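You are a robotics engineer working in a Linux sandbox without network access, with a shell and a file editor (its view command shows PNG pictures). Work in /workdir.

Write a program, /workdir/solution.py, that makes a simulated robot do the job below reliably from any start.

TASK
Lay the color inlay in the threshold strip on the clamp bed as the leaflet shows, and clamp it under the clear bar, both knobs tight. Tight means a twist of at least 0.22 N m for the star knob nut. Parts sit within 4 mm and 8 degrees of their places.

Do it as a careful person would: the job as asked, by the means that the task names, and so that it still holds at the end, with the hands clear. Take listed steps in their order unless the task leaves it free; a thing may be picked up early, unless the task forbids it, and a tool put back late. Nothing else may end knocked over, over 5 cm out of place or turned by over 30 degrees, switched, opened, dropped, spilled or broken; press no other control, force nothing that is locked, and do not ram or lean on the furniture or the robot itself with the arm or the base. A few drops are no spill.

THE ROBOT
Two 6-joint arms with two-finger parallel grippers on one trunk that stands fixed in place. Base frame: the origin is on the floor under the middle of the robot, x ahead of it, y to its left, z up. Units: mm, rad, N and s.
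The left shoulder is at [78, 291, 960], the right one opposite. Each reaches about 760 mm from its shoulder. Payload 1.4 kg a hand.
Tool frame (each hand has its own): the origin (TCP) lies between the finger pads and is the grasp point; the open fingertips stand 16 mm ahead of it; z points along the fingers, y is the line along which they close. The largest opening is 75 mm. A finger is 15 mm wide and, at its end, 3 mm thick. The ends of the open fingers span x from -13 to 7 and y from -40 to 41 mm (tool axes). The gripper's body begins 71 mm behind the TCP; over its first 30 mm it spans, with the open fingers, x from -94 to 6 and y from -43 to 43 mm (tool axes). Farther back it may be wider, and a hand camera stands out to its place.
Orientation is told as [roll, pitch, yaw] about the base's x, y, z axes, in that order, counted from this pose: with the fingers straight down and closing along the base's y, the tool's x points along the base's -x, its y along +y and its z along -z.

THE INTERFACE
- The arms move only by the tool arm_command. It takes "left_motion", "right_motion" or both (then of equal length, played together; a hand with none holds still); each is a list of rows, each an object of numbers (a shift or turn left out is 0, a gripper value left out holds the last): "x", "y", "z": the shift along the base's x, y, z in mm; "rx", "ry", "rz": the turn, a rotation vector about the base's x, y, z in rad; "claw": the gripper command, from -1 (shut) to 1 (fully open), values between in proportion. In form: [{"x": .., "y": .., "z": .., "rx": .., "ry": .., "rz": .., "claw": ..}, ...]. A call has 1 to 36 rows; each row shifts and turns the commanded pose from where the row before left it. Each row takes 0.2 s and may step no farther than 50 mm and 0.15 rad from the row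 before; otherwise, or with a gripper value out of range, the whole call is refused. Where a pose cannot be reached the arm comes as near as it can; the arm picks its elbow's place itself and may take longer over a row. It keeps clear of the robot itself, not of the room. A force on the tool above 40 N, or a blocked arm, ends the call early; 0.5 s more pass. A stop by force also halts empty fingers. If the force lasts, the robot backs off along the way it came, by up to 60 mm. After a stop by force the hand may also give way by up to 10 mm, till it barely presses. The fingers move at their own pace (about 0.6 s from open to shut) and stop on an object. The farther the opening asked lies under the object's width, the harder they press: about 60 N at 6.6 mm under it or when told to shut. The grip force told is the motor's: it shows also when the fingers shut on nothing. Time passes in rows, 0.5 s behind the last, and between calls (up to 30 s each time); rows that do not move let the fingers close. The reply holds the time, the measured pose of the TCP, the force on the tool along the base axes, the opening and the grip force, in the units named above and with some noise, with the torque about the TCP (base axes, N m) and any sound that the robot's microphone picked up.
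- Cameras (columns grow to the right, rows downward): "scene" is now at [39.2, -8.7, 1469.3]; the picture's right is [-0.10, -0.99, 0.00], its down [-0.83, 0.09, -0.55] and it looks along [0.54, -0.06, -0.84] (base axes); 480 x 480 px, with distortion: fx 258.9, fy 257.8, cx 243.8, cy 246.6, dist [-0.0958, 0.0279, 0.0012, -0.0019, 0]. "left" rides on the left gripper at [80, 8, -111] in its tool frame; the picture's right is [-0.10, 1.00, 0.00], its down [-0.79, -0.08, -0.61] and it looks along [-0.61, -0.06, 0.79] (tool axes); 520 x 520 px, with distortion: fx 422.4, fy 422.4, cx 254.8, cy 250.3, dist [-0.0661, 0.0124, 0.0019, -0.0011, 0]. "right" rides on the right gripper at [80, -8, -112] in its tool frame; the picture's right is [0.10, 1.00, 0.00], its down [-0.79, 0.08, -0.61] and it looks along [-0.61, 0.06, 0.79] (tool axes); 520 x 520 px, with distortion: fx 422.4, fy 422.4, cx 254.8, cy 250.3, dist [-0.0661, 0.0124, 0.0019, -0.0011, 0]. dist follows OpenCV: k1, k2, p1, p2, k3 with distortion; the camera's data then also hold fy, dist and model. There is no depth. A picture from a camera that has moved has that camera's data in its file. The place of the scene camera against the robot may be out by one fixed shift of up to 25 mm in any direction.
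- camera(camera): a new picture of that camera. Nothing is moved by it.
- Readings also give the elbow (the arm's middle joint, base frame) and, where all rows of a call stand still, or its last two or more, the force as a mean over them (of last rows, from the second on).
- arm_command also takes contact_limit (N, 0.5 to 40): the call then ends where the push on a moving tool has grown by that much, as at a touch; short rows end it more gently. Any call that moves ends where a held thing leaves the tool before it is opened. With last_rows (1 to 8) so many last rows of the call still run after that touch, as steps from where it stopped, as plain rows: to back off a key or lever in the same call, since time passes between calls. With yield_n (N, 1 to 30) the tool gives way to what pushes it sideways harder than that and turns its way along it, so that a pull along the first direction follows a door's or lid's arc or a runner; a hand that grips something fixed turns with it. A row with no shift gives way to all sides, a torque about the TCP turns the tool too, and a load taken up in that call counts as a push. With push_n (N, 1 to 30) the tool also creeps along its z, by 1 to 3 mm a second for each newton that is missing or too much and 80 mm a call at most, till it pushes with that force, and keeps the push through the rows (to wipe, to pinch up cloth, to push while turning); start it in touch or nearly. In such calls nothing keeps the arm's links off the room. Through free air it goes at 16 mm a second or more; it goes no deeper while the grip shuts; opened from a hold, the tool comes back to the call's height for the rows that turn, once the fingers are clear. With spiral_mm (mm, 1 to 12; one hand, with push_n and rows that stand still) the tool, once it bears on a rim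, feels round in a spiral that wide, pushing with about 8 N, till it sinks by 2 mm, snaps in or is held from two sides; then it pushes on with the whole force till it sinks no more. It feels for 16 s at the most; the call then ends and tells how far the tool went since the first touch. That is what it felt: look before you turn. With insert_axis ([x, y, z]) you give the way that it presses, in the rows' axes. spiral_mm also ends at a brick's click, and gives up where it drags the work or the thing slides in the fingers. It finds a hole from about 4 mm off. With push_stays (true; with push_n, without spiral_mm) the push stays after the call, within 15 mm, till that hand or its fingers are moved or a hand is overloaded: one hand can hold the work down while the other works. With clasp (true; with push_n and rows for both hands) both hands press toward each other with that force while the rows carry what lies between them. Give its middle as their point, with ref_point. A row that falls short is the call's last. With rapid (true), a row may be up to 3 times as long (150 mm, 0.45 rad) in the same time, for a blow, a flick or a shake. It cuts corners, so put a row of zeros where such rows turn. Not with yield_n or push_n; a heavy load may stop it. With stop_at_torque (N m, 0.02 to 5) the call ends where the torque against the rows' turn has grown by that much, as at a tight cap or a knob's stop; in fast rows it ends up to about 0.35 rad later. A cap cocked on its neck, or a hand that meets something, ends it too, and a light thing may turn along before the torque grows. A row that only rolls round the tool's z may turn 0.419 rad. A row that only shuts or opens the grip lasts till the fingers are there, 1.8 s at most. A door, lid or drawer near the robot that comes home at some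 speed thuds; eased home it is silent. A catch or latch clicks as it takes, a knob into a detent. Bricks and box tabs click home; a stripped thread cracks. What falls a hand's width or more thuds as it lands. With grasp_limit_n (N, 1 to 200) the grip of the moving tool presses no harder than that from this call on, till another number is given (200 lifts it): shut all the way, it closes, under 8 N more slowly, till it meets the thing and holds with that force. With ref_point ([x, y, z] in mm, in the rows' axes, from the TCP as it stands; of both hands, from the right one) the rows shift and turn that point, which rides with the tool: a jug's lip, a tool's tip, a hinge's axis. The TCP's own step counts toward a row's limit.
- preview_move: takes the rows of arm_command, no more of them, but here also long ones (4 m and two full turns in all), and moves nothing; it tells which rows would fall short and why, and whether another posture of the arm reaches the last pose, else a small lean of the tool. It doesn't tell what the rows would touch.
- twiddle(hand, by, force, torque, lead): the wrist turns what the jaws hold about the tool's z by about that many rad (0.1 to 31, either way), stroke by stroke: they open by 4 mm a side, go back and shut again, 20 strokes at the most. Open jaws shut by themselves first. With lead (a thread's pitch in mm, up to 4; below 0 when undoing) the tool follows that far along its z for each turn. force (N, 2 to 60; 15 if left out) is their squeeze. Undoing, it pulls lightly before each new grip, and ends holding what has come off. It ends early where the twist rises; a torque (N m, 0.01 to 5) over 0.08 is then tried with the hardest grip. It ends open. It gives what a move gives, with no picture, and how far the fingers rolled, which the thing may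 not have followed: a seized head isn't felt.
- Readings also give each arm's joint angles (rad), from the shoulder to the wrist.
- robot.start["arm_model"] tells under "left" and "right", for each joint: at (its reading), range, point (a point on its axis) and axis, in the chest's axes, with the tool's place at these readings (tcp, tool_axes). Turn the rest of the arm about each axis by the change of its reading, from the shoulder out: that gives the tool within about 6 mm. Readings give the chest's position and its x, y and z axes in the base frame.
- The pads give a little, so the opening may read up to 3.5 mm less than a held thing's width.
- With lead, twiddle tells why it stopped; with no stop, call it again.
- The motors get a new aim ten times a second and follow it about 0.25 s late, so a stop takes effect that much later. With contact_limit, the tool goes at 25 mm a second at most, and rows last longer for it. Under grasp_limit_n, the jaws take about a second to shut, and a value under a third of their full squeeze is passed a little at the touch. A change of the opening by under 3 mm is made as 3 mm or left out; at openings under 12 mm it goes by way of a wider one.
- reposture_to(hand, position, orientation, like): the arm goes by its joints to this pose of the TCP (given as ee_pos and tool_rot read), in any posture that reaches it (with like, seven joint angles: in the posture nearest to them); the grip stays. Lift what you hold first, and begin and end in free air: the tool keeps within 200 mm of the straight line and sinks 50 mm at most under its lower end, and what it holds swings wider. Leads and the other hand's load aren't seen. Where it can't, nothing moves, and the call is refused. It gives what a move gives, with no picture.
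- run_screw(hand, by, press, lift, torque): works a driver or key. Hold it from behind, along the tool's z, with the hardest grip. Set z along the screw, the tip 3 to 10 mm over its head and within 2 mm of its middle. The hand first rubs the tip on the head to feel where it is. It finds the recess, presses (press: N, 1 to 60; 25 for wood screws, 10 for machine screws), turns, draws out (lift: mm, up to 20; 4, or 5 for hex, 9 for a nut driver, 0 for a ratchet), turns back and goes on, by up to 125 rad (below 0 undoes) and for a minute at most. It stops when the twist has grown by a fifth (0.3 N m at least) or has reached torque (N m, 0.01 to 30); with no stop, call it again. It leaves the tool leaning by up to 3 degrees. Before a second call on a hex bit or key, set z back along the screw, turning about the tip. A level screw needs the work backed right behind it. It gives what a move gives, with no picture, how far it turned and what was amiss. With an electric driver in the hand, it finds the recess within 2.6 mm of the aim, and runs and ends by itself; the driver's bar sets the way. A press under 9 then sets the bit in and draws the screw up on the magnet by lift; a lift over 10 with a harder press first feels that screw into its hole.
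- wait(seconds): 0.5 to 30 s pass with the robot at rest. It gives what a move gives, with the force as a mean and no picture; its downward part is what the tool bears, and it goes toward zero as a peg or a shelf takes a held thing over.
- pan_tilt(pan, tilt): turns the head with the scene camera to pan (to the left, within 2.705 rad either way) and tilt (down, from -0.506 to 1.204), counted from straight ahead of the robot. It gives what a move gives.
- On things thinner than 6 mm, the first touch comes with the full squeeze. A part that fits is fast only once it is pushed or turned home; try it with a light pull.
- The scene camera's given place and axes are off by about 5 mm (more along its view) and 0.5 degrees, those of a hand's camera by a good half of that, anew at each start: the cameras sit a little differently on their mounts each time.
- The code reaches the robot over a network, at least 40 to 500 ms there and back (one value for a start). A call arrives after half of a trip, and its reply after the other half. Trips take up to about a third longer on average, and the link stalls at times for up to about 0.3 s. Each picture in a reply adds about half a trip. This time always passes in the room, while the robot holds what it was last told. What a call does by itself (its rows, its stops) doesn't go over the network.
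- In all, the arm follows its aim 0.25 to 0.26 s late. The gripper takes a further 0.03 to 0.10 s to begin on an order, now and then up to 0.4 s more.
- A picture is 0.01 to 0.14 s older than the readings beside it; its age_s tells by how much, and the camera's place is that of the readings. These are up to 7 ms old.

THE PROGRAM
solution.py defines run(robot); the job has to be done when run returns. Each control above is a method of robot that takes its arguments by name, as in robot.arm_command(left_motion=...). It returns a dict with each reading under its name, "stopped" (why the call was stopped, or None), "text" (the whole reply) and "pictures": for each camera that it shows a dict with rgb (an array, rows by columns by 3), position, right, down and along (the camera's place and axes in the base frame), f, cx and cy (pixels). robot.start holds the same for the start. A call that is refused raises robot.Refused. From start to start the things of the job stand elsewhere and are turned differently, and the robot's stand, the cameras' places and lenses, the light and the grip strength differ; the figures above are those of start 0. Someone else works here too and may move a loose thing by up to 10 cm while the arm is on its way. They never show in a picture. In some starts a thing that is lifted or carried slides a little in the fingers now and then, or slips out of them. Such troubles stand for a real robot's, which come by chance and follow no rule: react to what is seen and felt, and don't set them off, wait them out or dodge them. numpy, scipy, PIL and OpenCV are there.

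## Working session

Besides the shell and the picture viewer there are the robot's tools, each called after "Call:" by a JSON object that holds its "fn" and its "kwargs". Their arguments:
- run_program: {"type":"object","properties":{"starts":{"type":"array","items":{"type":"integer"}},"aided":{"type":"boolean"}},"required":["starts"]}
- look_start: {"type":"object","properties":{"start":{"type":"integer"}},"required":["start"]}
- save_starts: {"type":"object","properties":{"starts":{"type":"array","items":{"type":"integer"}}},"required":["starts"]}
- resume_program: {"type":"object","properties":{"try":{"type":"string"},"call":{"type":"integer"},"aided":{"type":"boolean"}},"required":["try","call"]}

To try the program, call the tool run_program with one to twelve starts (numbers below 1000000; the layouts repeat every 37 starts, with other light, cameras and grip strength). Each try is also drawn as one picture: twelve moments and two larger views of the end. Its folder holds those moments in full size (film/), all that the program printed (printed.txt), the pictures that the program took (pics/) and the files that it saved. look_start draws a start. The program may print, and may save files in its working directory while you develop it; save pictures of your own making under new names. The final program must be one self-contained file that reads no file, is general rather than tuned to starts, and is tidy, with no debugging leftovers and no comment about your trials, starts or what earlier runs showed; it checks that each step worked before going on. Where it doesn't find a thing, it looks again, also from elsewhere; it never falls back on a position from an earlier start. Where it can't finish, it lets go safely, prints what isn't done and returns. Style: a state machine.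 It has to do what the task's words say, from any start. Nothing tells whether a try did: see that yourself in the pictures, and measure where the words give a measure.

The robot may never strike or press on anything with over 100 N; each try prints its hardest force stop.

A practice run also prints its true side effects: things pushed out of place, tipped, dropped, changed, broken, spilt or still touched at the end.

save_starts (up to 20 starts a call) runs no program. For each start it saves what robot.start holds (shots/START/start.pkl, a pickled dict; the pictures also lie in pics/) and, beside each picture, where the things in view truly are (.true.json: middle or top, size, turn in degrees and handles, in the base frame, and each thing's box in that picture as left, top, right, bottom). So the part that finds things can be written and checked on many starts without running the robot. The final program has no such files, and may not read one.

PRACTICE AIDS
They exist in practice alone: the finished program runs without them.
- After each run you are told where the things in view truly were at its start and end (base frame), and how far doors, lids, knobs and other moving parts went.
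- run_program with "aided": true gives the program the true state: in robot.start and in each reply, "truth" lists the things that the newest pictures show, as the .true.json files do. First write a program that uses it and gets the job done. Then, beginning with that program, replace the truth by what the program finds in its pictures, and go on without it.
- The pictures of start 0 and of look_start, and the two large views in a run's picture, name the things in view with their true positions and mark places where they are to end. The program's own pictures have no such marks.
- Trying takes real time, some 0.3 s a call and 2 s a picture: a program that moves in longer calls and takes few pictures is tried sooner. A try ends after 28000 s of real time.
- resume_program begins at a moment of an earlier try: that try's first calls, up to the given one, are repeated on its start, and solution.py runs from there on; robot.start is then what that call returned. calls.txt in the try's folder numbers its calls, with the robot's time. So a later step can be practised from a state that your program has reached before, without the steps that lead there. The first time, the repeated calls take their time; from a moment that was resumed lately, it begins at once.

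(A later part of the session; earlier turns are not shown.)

```bash
cd /workdir && cat src/70_plan.py && cat src/40_things.py
```

```text
# ----------------------------------------------------------------- planning grips

LEANS = degrees(-54, 48, 6)
FINGER_PROFILE = np.array([(x, 0, z) for z in np.arange(FINGER_LENGTH, -20, -1.0)
                           for x in np.arange(6, np.interp(z, (-36, 12.4, 17), (-51, -7.5, -6.5)) - 0.1, -0.5)])
STROKE, HOVER = math.radians(120), 20.0
STAGE = [np.array((x, y, 0.0)) for x in (-122, -145, -98) for y in range(-180, 181, 45)]

Grips = collections.namedtuple("Grips", "T opening cost fit_to_lay swung")
Plan = collections.namedtuple("Plan", "cost arm T opening swung")


def raised(T, height):
    """A hand's pose backed off square to its closing axis."""
    return shifted(T, height * unit(UP - T[..., :3, 1] * T[..., 2:3, 1]))


def finger_end(lean):
    """The middle of what a leaning finger covers with its last 7 mm, at the height of its lowest point."""
    points = FINGER_PROFILE @ attitude(0, lean).T
    lowest = points[:, 2].min()
    covered = points[points[:, 2] < lowest + 7, 0]
    return (covered.min() + covered.max()) / 2, 0, lowest


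FINGER_ENDS = np.array([finger_end(lean) for lean in LEANS])


def posture_cost(arm, poses):
    """Least for postures with the elbow bent, the wrist off its stops and a good view; infinite out of reach."""
    q, reachable = arm.model.joints(poses)
    near_stop = np.maximum(0.25 - np.minimum(q - JOINT_LOW, JOINT_HIGH - q), 0).sum(axis=-1)
    cost = 3 * np.maximum(1.05 - q[..., 2], 0) + 15 * np.maximum(0.85 - q[..., 2], 0) + 2 * np.maximum(q[..., 2] - 2.4, 0) + 3 * near_stop
    grazing = np.maximum(0.7 + poses[..., 2, :3] @ unit(15 * UP - arm.mount[:3, 3]), 0)
    return np.where(reachable, cost + 4 * grazing + 2 * (1 + poses[..., 2, 2]), np.inf)


def grips(thing):
    """Hand poses that close on the thing where it lies, flush with its sides or askew, so that it swings flush."""
    kind, found = thing.kind, []
    cloud = apply(thing.T, kind.rim)
    for jaw in kind.jaws:
        x, y, z = thing.T[:3, :3] @ jaw.axis
        flip, lean, skew, slant, shift, depth = grid((1, -1), range(len(LEANS)), np.radians(jaw.skews),
                                                     np.radians((0, 10, -10, 20, -20)), jaw.shifts, (-1.5, 0.2, 3))
        roll = flip * np.arcsin(np.clip(z, -1, 1)) + slant
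        bite = jaw.half_height + depth - 17 * abs(np.sin(slant))
        keep = (abs(roll) < 0.85) & (bite > 3) & ((skew == 0) & (slant == 0) | (shift == 0) | kind.long)
        flip, lean, skew, slant, shift, depth, roll, bite = (a[keep] for a in (flip, lean, skew, slant, shift, depth, roll, bite))
        level = pose(apply(thing.T, jaw.centre + np.outer(shift, (1, 0, 0))), rot_z(np.arctan2(-flip * x, flip * y) + skew) @ rot_x(roll))
        T = level @ pose(-FINGER_ENDS[lean] - np.outer(depth, UP), attitude(0, LEANS[lean]))
        local = apply(inverse(level), cloud[::2])
        width = 2 * np.where(abs(local[..., 0]) < 18, abs(local[..., 1]), 0).max(axis=1)
        cost = 3 * abs(skew) + 4 * abs(slant) + 0.3 * abs(np.minimum(bite, 9.5) - 6.25) + (not jaw.fit_to_lay)
        cost += abs(shift) / 50 + (shift / 70) ** 4
        fit_to_lay = abs(slant) < 0.2 if kind.long else (skew == 0) & (slant == 0) & jaw.fit_to_lay
        swung = pose(level[:, :3, 3], rot_z(skew)) @ pose(-level[:, :3, 3]) @ thing.T
        found.append((T, np.minimum(width + 12, FULL_OPENING), cost, fit_to_lay, swung))
    return Grips(*(np.concatenate(column) for column in zip(*found)))


def hand_room(arm, poses, openings, obstacles):
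    """The least distance of the hand from the obstacles, for each pose and its opening."""
    room, openings = np.zeros(len(poses)), np.broadcast_to(np.ceil(np.divide(openings, 3)) * 3, len(poses))
    for opening in np.unique(openings):
        room[openings == opening] = clearance(poses[openings == opening], hand_points(arm, opening), obstacles)
    return room


def room_cost(room, least=0.8):
    return np.where(room > least, 0.5 * np.maximum(2.5 - room, 0), np.inf)


def worst_within(cost, steps):
    """For costs round a circle, along the first axis: the greatest on the way clockwise from each."""
    return np.max([np.roll(cost, k, axis=0) for k in range(steps + 1)], axis=0)


def cheapest(cost, count):
    order = np.argsort(cost)[:count]
    return order[np.isfinite(cost[order])]


class Planner:
    """Chooses hands and grips that bring a thing to its goal, by way of the board's front if need be."""

    def __init__(self, bench, thing, goal):
        self.bench, self.thing, self.kind, self.goal = bench, thing, thing.kind, goal
        self.goals = goal @ pose(R=rot_z(np.arange(0, math.tau - 0.1, math.radians(15) if self.kind is KNOB else self.kind.period)))
        self.failed, self.onward = [], None

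    def laying(self, arm, in_hand):
        """For each pose of the thing in the hand: the cost of laying it down at the goal, and which goal that is."""
        poses = self.goals[:, None] @ inverse(in_hand)
        cost = posture_cost(arm, poses)
        if self.kind is KNOB:
            cost = worst_within(cost, round(STROKE / math.radians(15)))
        cost[~arm.model.joints(shifted(poses, 45 * UP), 0.06)[1] | (abs(inverse(in_hand)[:, 0, 3]) > 92)] = np.inf
        width = 2 * abs(apply(in_hand[0], self.kind.rim)[:, 1]).max() if self.kind is KNOB else 2 * self.kind.corners[:, 1].max()
        neighbours = [thing for thing in self.bench.things if thing.laid and thing.kind in PIECES and self.kind in PIECES]
        can = np.isfinite(cost)
        if can.any():
            obstacles = self.bench.obstacles([self.thing, *neighbours])
            cost[can] += room_cost(hand_room(arm, poses[can], min(width, 40 if self.kind is KNOB else 99) + 6, obstacles), -0.3)
        if neighbours and can.any():
            bodies = [(thing.kind.solids[0], thing.T) for thing in neighbours]
            cost[can] += 0.8 * np.clip(0.5 - clearance(poses[can], finger_points(PIECE_WIDTH - 4), bodies), 0, 2.5)
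            cost[can] += room_cost(hand_room(arm, poses[can], PIECE_WIDTH + 6, bodies))
        return cost.min(axis=0), self.goals[cost.argmin(axis=0)]

    def stage_places(self):
        """Free places at the board's front, and the cost of going on from each at each heading."""
        yaws = degrees(0, 345, 15)
        poses = pose(np.array(STAGE)[:, None], rot_z(yaws))
        room = clearance(poses, self.kind.surface + 2 * UP, self.bench.bodies([self.thing]) + [(BED, np.eye(4))])
        cost = np.where(room > 14, np.maximum(45 - room, 0) / 15, np.inf)
        cost[off_board(apply(poses, self.kind.corners)).max(axis=-1) > -3] = np.inf
        if self.onward is None:
            upright = Thing(self.kind)
            upright.T = np.eye(4)
            options, self.onward = grips(upright), np.full(cost.shape, 8.0)
            use = options.fit_to_lay & (options.T[:, 2, 2] < -0.8) & (options.cost < 1.2)
            for arm in self.bench.arms:
                laying = self.laying(arm, inverse(options.T[use]) @ options.swung[use])[0] + options.cost[use]
                for k in cheapest(laying, 24):
                    self.onward = np.minimum(self.onward, laying[k] + posture_cost(arm, poses @ options.T[use][k]))
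        return cost + self.onward

    def staging(self, arm, in_hand):
        """For each pose of the thing in the hand: the cost of putting it down at the front, and the hand's pose for that."""
        places = self.stage_places()
        attitudes = attitude(*grid(degrees(-180, 165, 15), degrees(-42, 42, 14), degrees(-45, 45, 15)))
        best_cost, best_pose = np.full(len(in_hand), np.inf), np.zeros_like(in_hand)
        R = attitudes[:, None] @ in_hand[:, :3, :3]
        tip = np.arccos(np.clip(R[..., 2, 2], -1, 1))
        righting = rot_exp(unit(np.cross(R[..., 2], UP)) * np.where(tip < 0.2, tip, 0)[..., None])
        R, hand = righting @ R, righting @ attitudes[:, None]
        tip = np.where(tip < 0.2, 0, tip)
        turn = np.rint(np.degrees(np.arctan2(R[..., 1, 0] - R[..., 0, 1], R[..., 0, 0] + R[..., 1, 1])) / 15).astype(int) % 24
        under = (R[..., 2, :] @ self.kind.corners.T).min(axis=-1)
        grip = (R @ (inverse(in_hand)[:, :3, 3:] - self.kind.middle[:, None] * (1, ))) [..., 0]
        fall = np.maximum(1.5 - (grip[..., 2] + R[..., 2, :] @ self.kind.middle - under + (hand[..., 2, :] @ finger_points(40).T).min(axis=-1)), 0)
        grip[..., 2] += R[..., 2, :] @ self.kind.middle - under + fall
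        own = 4 * tip + 6 * logistic(10 * (tip - 0.85)) + 0.3 * fall
        for place in cheapest(places.min(axis=1), 6):
            reach = posture_cost(arm, pose(STAGE[place] + 15 * UP, attitudes))
            cost = own + reach[:, None] + places[place][turn]
            for _ in range(3):
                k, n = cost.argmin(axis=0), np.arange(len(in_hand))
                poses = pose(STAGE[place] + grip[k, n], hand[k, n])
                total = cost[k, n] - np.where(np.isfinite(cost[k, n]), reach[k], 0) + posture_cost(arm, poses)
                total += room_cost(hand_room(arm, poses, 45, self.bench.obstacles([self.thing])), 0.2)
                better = total < best_cost
                best_cost[better], best_pose[better] = total[better], poses[better]
                cost[k, n] = np.inf
        return best_cost, best_pose

    def swing_cost(self, swung):
        """A long thing that swings in the grip may brush the bed's side or the leaflet's foot, but nothing loose."""
        cost = np.where(clearance(swung, self.kind.surface, self.bench.bodies([self.thing])) > 3, 0, np.inf)
        for solid, most in ((BED_SIDES, 8), (LEAFLET, 30)):
            depth = np.maximum(-clearance(swung, self.kind.rim, [(solid, np.eye(4))]), 0)
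            cost += np.where(depth < most, depth / 5, np.inf)
        return np.where(abs(swung - self.thing.T).max(axis=(1, 2)) < 0.01, 0, cost)

    def pick(self, hovering=None):
        """The best grip on the thing where it lies, or None; a hand that hovers over it is preferred."""
        options, plans, candidates = grips(self.thing), [], []
        obstacles, in_hand = self.bench.obstacles([self.thing]), inverse(options.T) @ options.swung
        for arm in self.bench.arms:
            cost = options.cost + posture_cost(arm, options.T)
            cost[~arm.model.joints(raised(options.T, 45), 0.04)[1]] = np.inf
            if hovering:
                cost += np.minimum(np.linalg.norm(offset(options.T, arm.tool)[:, 3:], axis=1), 1) if arm is hovering else 1
            for failed in self.failed:
                cost += 2.0 * (np.linalg.norm(offset(options.T, failed) * (0.03, 0.03, 0.03, 1, 1, 1), axis=1) < 0.4)
            some = cheapest(cost, 700)
            if len(some):
                cost[some] += room_cost(hand_room(arm, options.T[some], options.opening[some], obstacles))
                if self.kind.long:
                    cost[some] += self.swing_cost(options.swung[some])
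                some = some[cheapest(cost[some], 700)]
                candidates.append((arm, some, cost))
                direct = some[options.fit_to_lay[some]][:250]
                if len(direct):
                    total = cost[direct] + self.laying(arm, in_hand[direct])[0]
                    plans.append((total.min(), arm, direct[total.argmin()]))
        if min([plan[0] for plan in plans], default=np.inf) > 4:
            for arm, some, cost in candidates:
                some = some[:: 1 + len(some) // 90]
                if len(some):
                    total = 2.5 + cost[some] + self.staging(arm, in_hand[some])[0]
                    plans.append((total.min(), arm, some[total.argmin()]))
        cost, arm, k = min(plans, key=lambda plan: plan[0], default=(np.inf, None, None))
        return Plan(cost, arm, options.T[k], options.opening[k], options.swung[k]) if np.isfinite(cost) else None


# ----------------------------------------------------------------- the things of the job
# The bench frame has the base's axes, and its origin on the board under the middle of the bed.
# Each thing's own frame has its length along x and its origin in the middle of its underside.

BOARD_HEIGHT, TABLE = 752.0, -12.0
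BED_TOP, STUD_TOP, STUD_PLACE, STUD_RADIUS = 20.0, 60.3, 152.3, 4.0
STRIP_SIZE, GROOVE_SIZE = (264.0, 56.0, 12.0), (241.4, 30.6, 3.0)
GROOVE_FLOOR = STRIP_SIZE[2] - GROOVE_SIZE[2]
BAR_SIZE = (336.0, 34.0, 12.0)
PIECE_WIDTH, PIECE_HEIGHT, JOINT = 29.6, 12.1, 0.2
KNOB_HEIGHT, HUB_HEIGHT, HUB_RADIUS, LOBE_RADIUS, PITCH = 23.0, 11.3, 9.7, 19.4, 1.25
ACROSS = pose(R=rot_z(-math.pi / 2))
HALF_TURN = pose(R=rot_z(math.pi))

BED = Solid(box(92.5, 340.8, 3.4, BED_TOP - 1.8), 4.0, fillet=1.8)
BOARD = Solid(np.add(box(310.0, 800.0, TABLE, 0.0), (-20, 0, 0)), 6.0)
PINS = [Solid(lathe([(4, BED_TOP), (4, BED_TOP + 4.5), (2, BED_TOP + 7.8)], centre), 1.5)
        for centre in [(0, 136.9), (0, -136.9), *itertools.product((-32.7, 32.7), (-95.2, 95.2))]]
STUDS = [Solid(lathe([(STUD_RADIUS, BED_TOP), (STUD_RADIUS, STUD_TOP - 1.5), (3, STUD_TOP)], (0, y)), 2.0)
         for y in (STUD_PLACE, -STUD_PLACE)]

# The leaflet's pattern, in the order of laying: for the left half of the groove, each piece's
# middle and the ends of its far and near sides. The right half is the same, turned half round.
PATTERN = [
    ("black", -105, (-15, 15), (-15, 3)),
    ("pink", -84, (-6, 18), (-18, 6)),
    ("green", -60, (-6, 6), (-18, 18)),
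    ("brown", -36, (-18, 18), (-6, 6)),
    ("blue", -12, (-6, 18), (-18, 6)),
]

# Hues of level faces against the board's wood, and what is added on a side, over wood or table.
HUES = {
    "wood": (0, 0, -0.1), "shaded wood": (0.04, -0.12, -0.9), "table": (-0.15, 0.23, -0.15),
    "orange": (0.55, -0.4, -0.5), "white": (-0.13, 0.22, 0.3), "black": (-0.11, 0.21, -0.8),
    "pink": (0.1, 0.19, 0.0), "green": (-0.27, -0.12, -0.12), "brown": (0.2, -0.02, -0.45),
    "blue": (-0.36, 0.46, -0.26),
}
SHADES = np.array([(0.15, -0.2, -0.85), (0.02, -0.03, -0.85)])
HUE_WEIGHTS = np.array([1.0, 1.0, 0.3])


Jaw = collections.namedtuple("Jaw", "axis centre half_height shifts skews fit_to_lay")


class Kind:
    """The shape and colour of a loose part, the ways in which it can lie and the ways to grip it."""

    def __init__(self, name, colour, solids, downs, period, jaws, force):
        self.name, self.colour, self.solids, self.period = name, colour, solids, period
        self.jaws, self.force = jaws, force
        self.corners = np.vstack([solid.corners for solid in solids])
        self.height = self.corners[:, 2].max()
        self.radius = np.linalg.norm(self.corners[:, :2], axis=1).max()
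        self.long, self.middle = self.radius > 50, self.height / 2 * UP
        self.rim = np.vstack([self.corners, *(solid.points for solid in solids)])
        self.surface = np.vstack([self.corners[::1 + len(self.corners) // 20], self.rim[len(self.corners)::3]])
        self.edged = solids
        turns = np.cross(downs, -UP) + (1e-9, 0, 0)
        self.rests = rot_exp(unit(turns) * np.arccos(unit(downs) @ -UP)[:, None])
        ups = self.rests[:, 2]
        self.crowns = self.middle + 0.9 * ups * (ups @ (self.corners - self.middle).T).max(axis=1, keepdims=True)

    def likeness(self, colours, wood):
        """From 0 to 1, how well the colours suit some face of this kind."""
        off, misfits = (hues(colours) - wood - HUES[self.colour]) * HUE_WEIGHTS, []
        for shade in SHADES * HUE_WEIGHTS:
            depth = np.clip(off @ shade / (shade @ shade), -0.2, 1.3)
            misfits.append(((off - depth[..., None] * shade) ** 2).sum(-1))
        return np.exp(-(np.minimum(*misfits) / 0.17 ** 2) ** 2)


class Piece(Kind):
    def __init__(self, colour, middle, far, near):
        half, level = PIECE_WIDTH / 2, PIECE_HEIGHT / 2
        outline = np.array([(far[0], half), (far[1], half), (near[1], -half), (near[0], -half)], float)
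        outline[:, 0] += JOINT * np.array([1, -1, -1, 1])
        sides = unit((np.roll(outline, -1, axis=0) - outline) @ [(0, 1, 0), (-1, 0, 0)])
        period = math.pi if far[0] == -near[1] else math.tau
        centre = np.r_[max(far[0], near[0]) + min(far[1], near[1]), 0, 2 * level] / 2
        jaws = [Jaw(sides[0], centre, level, (-2.5, 0, 2.5), (0, 12, -12, 22, -22), True),
                Jaw(unit(sides[1] - sides[3]), centre * (0.5, 1, 1), level, (0,), (0, 12, -12), False),
                Jaw(UP, centre, 12, (0,), (0, 15, -15, 30, -30), False)]
        solid = Solid(prism(outline, 0, PIECE_HEIGHT), 3.0)
        super().__init__(colour + " piece", colour, [solid], [-UP, UP, *sides], period, jaws, 14)
        outward = (GROOVE_SIZE[0] - 240) / 2 + 2 * JOINT * (middle + 120) / 24
        seat = pose((middle - outward, 0, GROOVE_FLOOR))
        self.seats = [seat, HALF_TURN @ seat]
        self.slant = (far[0] - near[0]) / (2 * half)


class Knob(Kind):
    def __init__(self):
        turns = degrees(-20, 20, 8)
        lobe = (LOBE_RADIUS - 1.9 + 1.9 * np.cos(6 * turns))[:, None] * np.stack([np.cos(turns), np.sin(turns)], axis=1)
        pair = np.array(prism([*lobe, *-lobe], HUB_HEIGHT, KNOB_HEIGHT - 1.1))
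        star = [Solid(pair @ rot_z(turn), 4.0, beyond=16.3) for turn in degrees(0, 120, 60)]
        hub = Solid(lathe([(HUB_RADIUS, 0), (HUB_RADIUS, KNOB_HEIGHT)], sides=12), 30.0)
        jaws = [Jaw(rot_z(turn)[:, 0], (HUB_HEIGHT + 2) * UP, 6, (0,), (0, 12, -12), True) for turn in degrees(30, 150, 60)]
        downs = [-UP, UP, (0, 1, 0), (0, 0.88, -0.47)]
        super().__init__("knob", "black", [*star, hub], downs, math.pi / 3, jaws, 20)
        self.edged = star


class Slab(Kind):
    def __init__(self, name, colour, size, skews):
        jaws = [Jaw(np.eye(3)[1], size[2] / 2 * UP, size[2] / 2, np.arange(-120, 121, 20), skews, True)]
        super().__init__(name, colour, [Solid(box(*size[:2], 0, size[2]), 3.0)], [-UP], math.pi, jaws, 60)
        self.size = size


class Strip(Slab):
    def __init__(self):
        super().__init__("strip", "white", STRIP_SIZE, (0, 8, -8))
        (length, width, height), (long, wide, _) = STRIP_SIZE, GROOVE_SIZE
        rims = [np.add(box(length, (width - wide) / 2, 0, height), (0, k * (width + wide) / 4, 0)) for k in (1, -1)]
        rims += [np.add(box((length - long) / 2, width, 0, height), (k * (length + long) / 4, 0, 0)) for k in (1, -1)]
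        self.edged = [self.solids[0], Solid(box(long, wide, GROOVE_FLOOR, height), 3.1).hollowed()]
        self.solids = [Solid(corners, 1e3) for corners in (box(length, width, 0, GROOVE_FLOOR), *rims)]


class Thing:
    """A loose part, with its pose on the bench where that is known."""

    def __init__(self, kind):
        self.kind, self.T, self.last_place, self.laid = kind, None, None, False

    def forget(self):
        if self.T is not None:
            self.last_place = self.middle
        self.T, self.laid = None, False

    @property
    def middle(self):
        return apply(self.T, self.kind.middle)

    @property
    def perched(self):
        return self.T is not None and self.middle[2] > BED_TOP


PIECES = [Piece(*row) for row in PATTERN]
KNOB, STRIP, BAR = Knob(), Strip(), Slab("bar", None, BAR_SIZE, range(-30, 31, 6))

# One finger, with y counted outward from its pad.
FINGER_OUTER = np.array([[5.64, 3.22, 13.17], [5.84, 7.55, -11.96], [6.13, 24.87, -53.99]])
FINGER_INNER = np.array([[-7.49, -0.52, 12.38], [-51.3, 2.24, -35.8]])
FINGER_TIP = np.array([[4.22, 0.21, 16.97], [4.92, 2.03, 18.02]])
FINGER_LENGTH = 17.0


def both_fingers(points, opening):
    points = np.asarray(points, float) + (0, opening / 2, 0)
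    return points, points * (1, -1, 1)
```

```bash
cd /workdir && cat src/80_work.py
```

```text
# ----------------------------------------------------------------- handling

STRIP_PLACE = shifted(ACROSS, BED_TOP * UP)
BAR_PLACE = shifted(STRIP_PLACE, (GROOVE_FLOOR + PIECE_HEIGHT) * UP)


def screwed(T, angle):
    """A knob's pose after turning it down its thread by an angle, or by each of several."""
    return T @ pose(np.multiply.outer(angle, -UP * PITCH / math.tau), rot_z(-angle))


def flush(kind, in_hand):
    """The pose in the hand that a thing takes if the pads square it up."""
    jaw = max(kind.jaws, key=lambda jaw: abs(in_hand[1, :3] @ jaw.axis))
    axis = in_hand[:3, :3] @ jaw.axis
    grip = apply(inverse(in_hand), 12 * UP) * (1, 0, 1) if kind.long else jaw.centre
    R = rot_exp(np.cross(axis, (0, np.sign(axis[1]), 0))) @ in_hand[:3, :3]
    return pose(apply(in_hand, grip) * (1, 0, 1) - R @ grip, R)


def in_axes(R, doubt):
    return np.kron(np.eye(2), R) @ doubt @ np.kron(np.eye(2), R.T)


class Worker:
    """The single acts of the job: taking a thing, putting it down, laying it in its place."""

    def __init__(self, bench):
        self.bench = bench
        self.strip = bench.all_of(STRIP)[0]

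    def place_of(self, kind, place):
        if kind is KNOB:
            return pose((0, STUD_PLACE * (1 - 2 * place), STUD_TOP))
        return self.strip.T @ kind.seats[place] if kind in PIECES else STRIP_PLACE if kind is STRIP else BAR_PLACE

    def remeasure(self, thing, view):
        """Fits a resting thing anew in a picture; it is forgotten if it is not there."""
        if thing.perched:
            starts = [shifted(thing.T, (x, y, 0)) for x in (0, -4, 4) for y in (0, -4, 4)]
            fit = best_fit([view], thing.kind, starts, spread(3, 3, 1, 0.06, 0.06, 0.08), self.bench.covers([thing]), 8)
            T = fit.T if fit.share > 0.6 else None
        elif not thing.kind.long:
            return self.bench.notice(view, thing)
        else:
            self.bench.notice(view)
            T = refit_slab([view], thing.kind, thing.T, self.bench.covers([thing]), 14, 0.6)
        thing.forget()
        thing.T = T

    def take(self, planner):
        """Looks closely at the thing, grips and lifts it. Returns the arm that holds it."""
        bench, thing, looked = self.bench, planner.thing, None
        for _ in range(4):
            plan = planner.pick(looked)
            if plan is None:
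                raise Setback(f"no grip on the {thing.kind.name} is in reach")
            arm = plan.arm
            log("plan", thing.kind.name, arm.name, plan.cost, describe(plan.T), plan.T[:3, 3], plan.opening)  #dbg
            if looked is arm and np.all(np.less(distance(raised(plan.T, 45), arm.tool), (30, 0.35))):
                break
            bench.use(arm)
            bench.travel(arm, raised(plan.T, 45), FULL_OPENING)
            self.remeasure(thing, bench.look(arm))
            if thing.T is None:
                raise Setback(f"the {thing.kind.name} is not where it was")
            looked = arm
        planner.failed.append(plan.T)
        arm.move(raised(plan.T, 17), 10, plan.opening)
        arm.settle(raised(plan.T, 11), 1.5)
        if np.linalg.norm(arm.press(plan.T, step=4)[:3]) > 1.3:
            arm.press(plan.T)
        arm.relax()
        log("  at grip", show(offset(arm.tool, plan.T)))  #dbg
        arm.set_opening(0, thing.kind.force)
        log("  closed", arm.opening, show(offset(arm.tool, plan.T)))  #dbg
        if not max(6, plan.opening - (50 if thing.kind.long else 28)) < arm.opening < plan.opening - 3:
            self.release(arm, plan.opening)
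            raise Setback(f"the grip on the {thing.kind.name} missed")
        unswung = inverse(arm.tool) @ thing.T
        arm.held, arm.in_hand = thing, inverse(arm.tool) @ plan.swung
        if thing.kind.long:
            arm.lag.load_changed()
        arm.move(shifted(arm.tool, (36 if thing.kind.long else 30) * UP))
        self.fit_held(arm, [bench.look(arm)], [unswung, flush(thing.kind, arm.in_hand)])
        planner.failed.pop()
        return arm

    def fit_held(self, arm, views, others=()):
        """Measures how the held thing sits in the hand, starting from how it last did and from some other poses."""
        thing, kind, starts = arm.held, arm.held.kind, [arm.in_hand, *others]
        turn = 0.02 if kind.long else 2.5 / kind.radius
        doubt = in_axes(arm.tool[:3, :3], spread(2.5, 1.5, 2, turn / 3, turn / 2, turn / 2))
        fit = best_fit(views, kind, arm.tool @ np.array(starts), doubt, self.bench.covers([thing]), 10)
        log("  held", fit.share, fit.count, "moved", show(offset(inverse(arm.tool) @ fit.T, arm.in_hand)), "opening", arm.opening)  #dbg
        if arm.opening < 6 or fit.share < 0.45:
            raise Setback(f"the {kind.name} does not sit in the hand as it should")
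        thing.T, arm.in_hand = fit.T, inverse(arm.tool) @ fit.T

    def release(self, arm, opening=None, rise=40):
        """Opens the fingers a little and draws the hand up."""
        self.bench.carry(arm)
        if arm.held and arm.held.kind.long:
            arm.lag.unload()
        arm.relax()
        arm.set_opening(arm.opening + 11 if opening is None else opening)
        arm.held = None
        arm.move(raised(arm.tool, rise), 8)
        arm.play([], 3, FULL_OPENING)

    def back_off(self, arm):
        """Draws a hand up from where it was stopped; what it has lost is forgotten, and what is stuck is let go."""
        arm.play([], 2)
        self.bench.carry(arm)
        if arm.held and arm.opening < 6:
            arm.held.forget()
            arm.held = None
            arm.lag.unload()
        T = arm.tool
        if not arm.held:
            if T[2, 3] < STUD_TOP + 40:
                self.release(arm)
        elif arm.model.joints(shifted(T, 25 * UP))[1] and arm.press(shifted(T, 25 * UP))[2] < -14:
            arm.press(T)
            self.release(arm)

    def put_aside(self, arm, planner):
        """Puts the held thing down at the board's front, as upright as the hand can turn it."""
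        bench, thing = self.bench, arm.held
        cost, poses = planner.staging(arm, arm.in_hand[None])
        if not np.isfinite(cost[0]):
            raise Setback(f"there is no place to put the {thing.kind.name} down")
        log("stage", cost[0], describe(poses[0]), poses[0][:3, 3], np.degrees(tilt(poses[0] @ arm.in_hand)))  #dbg
        bench.travel(arm, shifted(poses[0], 25 * UP))
        bench.look(arm)
        arm.move(shifted(poses[0], 10 * UP))
        arm.press(shifted(poses[0], -UP), -0.5 * UP)
        self.release(arm)
        self.remeasure(thing, bench.look(arm))

    def hand_at(self, arm, T, height=0.0):
        return shifted(T, np.multiply.outer(height, UP)) @ inverse(arm.in_hand)

    def post_observer(self, arm, point):
        """Brings the other hand to where its camera sees a point near the busy one. Returns the hands that look."""
        bench, other = self.bench, self.bench.other(arm)
        T = bench.vantage(other, point, 220, None, 0.6, arm)
        if T is None:
            return [arm]
        bench.travel(other, T, FULL_OPENING)
        return [arm, other]

    def lay_slab(self, arm, goal, clear):
        """Brings the strip or the bar over its pins or studs, lines it up under both cameras and lowers it."""
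        bench, thing = self.bench, arm.held
        bench.travel(arm, self.hand_at(arm, goal, STUD_TOP + 12 - goal[2, 3]))
        ends = np.outer((1, -1), (thing.kind.size[0] / 2 - 18, 0, 0))
        lookers = self.post_observer(arm, np.array([0, arm.side * ends[0, 0], goal[2, 3] + clear + 15]))
        slid = [arm.in_hand @ pose((slide, 0, 0)) for slide in range(-72, 73, 8)]
        dipped = [arm.in_hand @ inverse(grip) @ pose(R=rot_y(dip)) @ grip for dip in np.radians((-9, -6, -3, 3, 6, 9))
                  for grip in [pose(-inverse(arm.in_hand)[:3, 3] * (1, 0, 0))]]
        self.fit_held(arm, [bench.look(looker) for looker in lookers], [*slid, *dipped, flush(thing.kind, arm.in_hand)])

        def height():
            bench.carry(arm)
            log("  ends", apply(inverse(goal) @ thing.T, ends).ravel())  #dbg
            return apply(thing.T, ends)[:, 2].max() - goal[2, 3]

        turns = np.linspace(0, 2 * math.tau, 20)
        rattle = np.c_[np.c_[np.cos(turns), np.sin(turns)] * 1.5 * np.sin(turns / 4)[:, None] ** 2, np.full(20, -2.0)]
        for aside in [(0, 0), (0, 0), (0, 0), (0, 2), (0, -2), (2, 0), (-2, 0)]:
            aim = shifted(goal, (*aside, 0))
            arm.move(self.hand_at(arm, aim, clear + 6))
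            self.fit_held(arm, [bench.look(looker) for looker in lookers])
            log("  over", show(offset(thing.T, goal)))  #dbg
            arm.settle(self.hand_at(arm, aim, clear + 3), 0.6)
            arm.press(self.hand_at(arm, aim, clear - 7), -UP)
            if height() < clear - 3:
                arm.follow(self.hand_at(arm, aim, np.maximum(np.linspace(clear - 7, 7 - clear, 20), 0)), rattle, 2)
                self.fit_held(arm, [bench.look(looker) for looker in lookers])
                if height() < max(3, clear - 7):
                    self.release(arm)
                    thing.T = STRIP_PLACE if thing is self.strip else goal
                    return
        raise Setback(f"the {thing.kind.name} does not go down in its place")

    def bar_is_seated(self, bar):
        """Looks at both ends of the bar: whether it lies round its studs and flat on the pieces."""
        bench, ends = self.bench, np.outer((1, -1), (STUD_PLACE, 0, 0))
        views = [bench.look_at(bench.nearest_arm(end), end, 220, None, 0.6) for end in apply(BAR_PLACE, ends)]
        starts = [BAR_PLACE @ pose((a + b) / 2 * UP, rot_y((b - a) / (2 * STUD_PLACE)))
                  for a, b in itertools.product((0, 6, 12, 19), repeat=2)]
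        fit = best_fit([view for view in views if view], BAR, starts, spread(2, 2, 2, 0.015, 0.01, 0.01), bench.covers([bar]), 8)
        off = abs(apply(fit.T, ends) - apply(BAR_PLACE, ends)).max()
        log("  bar", fit.share, fit.count, (apply(fit.T, ends) - apply(BAR_PLACE, ends)).ravel())  #dbg
        bar.T = fit.T if off > 3 else BAR_PLACE
        return fit.share > 0.45 and off < 3

    def start_knob(self, arm, goal):
        """Sets a knob on its stud and gives it one stroke, till a light pull shows that the thread has it."""
        bench, knob = self.bench, arm.held
        bench.travel(arm, self.hand_at(arm, goal, HOVER))
        for aside in [(0, 0), (0, 0), (2.5, 0), (-2.5, 0), (0, 2.5), (0, -2.5)]:
            aim = shifted(goal, (*aside, 0))
            arm.move(self.hand_at(arm, aim, 9))
            self.fit_held(arm, [bench.look(arm)])
            arm.settle(self.hand_at(arm, aim, 3))
            if arm.press(self.hand_at(arm, aim, -1), -2 * UP)[2] > 5:
                raise Setback("something is in the way of the knob")
            arm.follow(self.hand_at(arm, screwed(aim, np.linspace(0, STROKE, 25)), -1), -2 * UP)
            T = arm.tool
            if arm.press(T, 3 * UP)[2] < 4:
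                arm.press(T)
                self.release(arm, rise=HOVER)
                knob.T = screwed(goal, STROKE)
                return
            arm.follow(self.hand_at(arm, aim @ pose(R=rot_z(np.linspace(-STROKE, 0, 20))), 9))
        raise Setback("the knob does not take its thread")

    def knob_is_on(self, view, knob):
        """Whether the knob that was let go shows upright on its stud; if it does, its turn is taken from the picture."""
        fit = best_fit([view], KNOB, screwed(knob.T, np.radians((0, -15, 15))), spread(1, 1, 1, 0.01, 0.01, 0.2),
                       self.bench.covers([knob]), 6)
        log("  knob", fit.share, fit.count, show(offset(fit.T, knob.T)))  #dbg
        if fit.share < 0.4:
            return False
        knob.T = screwed(knob.T, -offset(fit.T, knob.T)[5])
        return True

    def inlaid(self):
        return [thing for thing in self.bench.things if thing.laid and thing.kind in PIECES]

    def fit_inlay(self, view):
        """Fits the strip and the pieces in it as one body, so that they agree with this picture."""
        bench, strip = self.bench, self.strip
        parts = [strip] + self.inlaid()
        outlines = [(inverse(strip.T) @ part.T, thing_outline(part.kind, part.T, bench.covers([part]))) for part in parts]

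        def outline(view, eye, reach):
            for M, own in outlines:
                for points, tangents, out, likeness in own(view, apply(inverse(M), eye), reach):
                    yield apply(M, points), tangents @ M[:3, :3].T, out @ M[:3, :3].T, likeness

        fit = fit_edges([view], strip.T, outline, spread(0.7, 1.0, 0.3, 0.002, 0.002, 0.005), narrowing(8), STRIP_PLACE)
        log("  inlay", fit.share, fit.count, show(offset(fit.T, STRIP_PLACE)))  #dbg
        if fit.share > 0.5:
            for part, (M, _) in zip(parts, outlines):
                part.T = fit.T @ M
        return fit

    def lay_piece(self, arm, goal):
        """Sets a piece into the groove by feel.

        It comes down tipped, a little aside and inward of its seat, so that its near edge is sure to
        enter. That edge is drawn against its wall, the piece is levelled and slid out to its neighbour.
        """
        bench, kind = self.bench, arm.held.kind
        seat = inverse(self.strip.T) @ goal
        inward = -np.sign(seat[0, 3]) * np.eye(3)[0]
        slides = np.arange(-2, 12, 0.25)
        ends = [(solid, self.strip.T) for solid in STRIP.solids[3:]] + [(p.kind.solids[0], p.T) for p in self.inlaid()]
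        room = clearance(self.strip.T @ shifted(seat, np.outer(slides, inward)), kind.rim, ends)
        gap, home, snug = slides[np.minimum(room, 4).argmax()], slides[(room > 0).argmax()], room.max() < 4
        near_side = -np.sign(goal[0, 1])
        outward, to_wall = -self.strip.T[:3, :3] @ inward, near_side * goal[:3, 1]

        def hand(height, slide=gap, aside=2.5, tip=math.radians(4.5)):
            across = -near_side * aside
            T = shifted(seat, slide * inward) @ pose((kind.slant * across, across, height), rot_x(-near_side * tip))
            return self.hand_at(arm, self.strip.T @ T)

        log("  gap", gap, home, room.max())  #dbg
        bench.travel(arm, hand(40))
        for _ in range(3):
            arm.move(hand(18))
            view = bench.look(arm)
            self.fit_inlay(view)
            self.fit_held(arm, [view])
            arm.settle(hand(16), 0.8 if snug else 1.5)
            if not snug:
                arm.settle(hand(7), 1.0)
            if arm.press(hand(1), -1.0 * UP)[2] > 5:
                continue
            arm.press(hand(1.2, aside=-0.5), 1.6 * to_wall - 0.7 * UP)
            arm.press(hand(0, aside=-0.5, tip=0), 0.8 * to_wall - 1.8 * UP)
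            if not snug:
                arm.press(hand(0, home, 0, 0), 1.6 * outward - 0.7 * UP)
            return self.release(arm)
        raise Setback(f"the {kind.name} does not go into the groove")

    def piece_is_seated(self, view, thing, goal):
        """Whether a piece that was let go looks more like lying in the groove than riding on a rim."""
        seat = inverse(self.strip.T) @ goal
        self.fit_inlay(view)
        inward = -np.sign(seat[0, 3]) * np.eye(3)[0]
        covers, fits = self.bench.covers([thing]), []
        for asides, doubt in (((0,), spread(0.5, 2, 0.15, 0.003, 0.003, 0.02)),
                              ((-8, -5, -2, 2, 5, 8), spread(1.5, 2, 0.15, 0.003, 0.003, 0.04))):
            starts = [self.strip.T @ shifted(seat, slide * inward) @ pose((0, aside, 1.5 * bool(aside)), rot_x(0.1 * np.sign(aside)))
                      for slide in (0, 2.5, 5) for aside in asides]
            fits.append(best_fit([view], thing.kind, starts, doubt, covers, 6))
        seated, riding = fits
        slide = float((apply(inverse(self.strip.T), seated.T[:3, 3]) - seat[:3, 3]) @ inward)
        astray = abs(apply(inverse(self.strip.T), riding.T[:3, 3])[1]) > 2 and riding.share > seated.share + 0.1
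        log("  lies", seated.share, seated.count, "riding", riding.share, riding.count, astray, "slide", slide)  #dbg
        if seated.share < 0.7 or astray:
            thing.T = riding.T if riding.share > 0.6 else thing.T
            return False
        thing.T = self.strip.T @ shifted(seat, slide * inward)
        for other in self.inlaid():
            at = inverse(self.strip.T) @ other.T
            own = min(other.kind.seats, key=lambda place: abs(place[0, 3] - at[0, 3]))
            if own[0, 3] * seat[0, 3] > 0 and (at[:3, 3] - own[:3, 3]) @ inward > slide:
                other.T = self.strip.T @ shifted(own, slide * inward)
        return True
```

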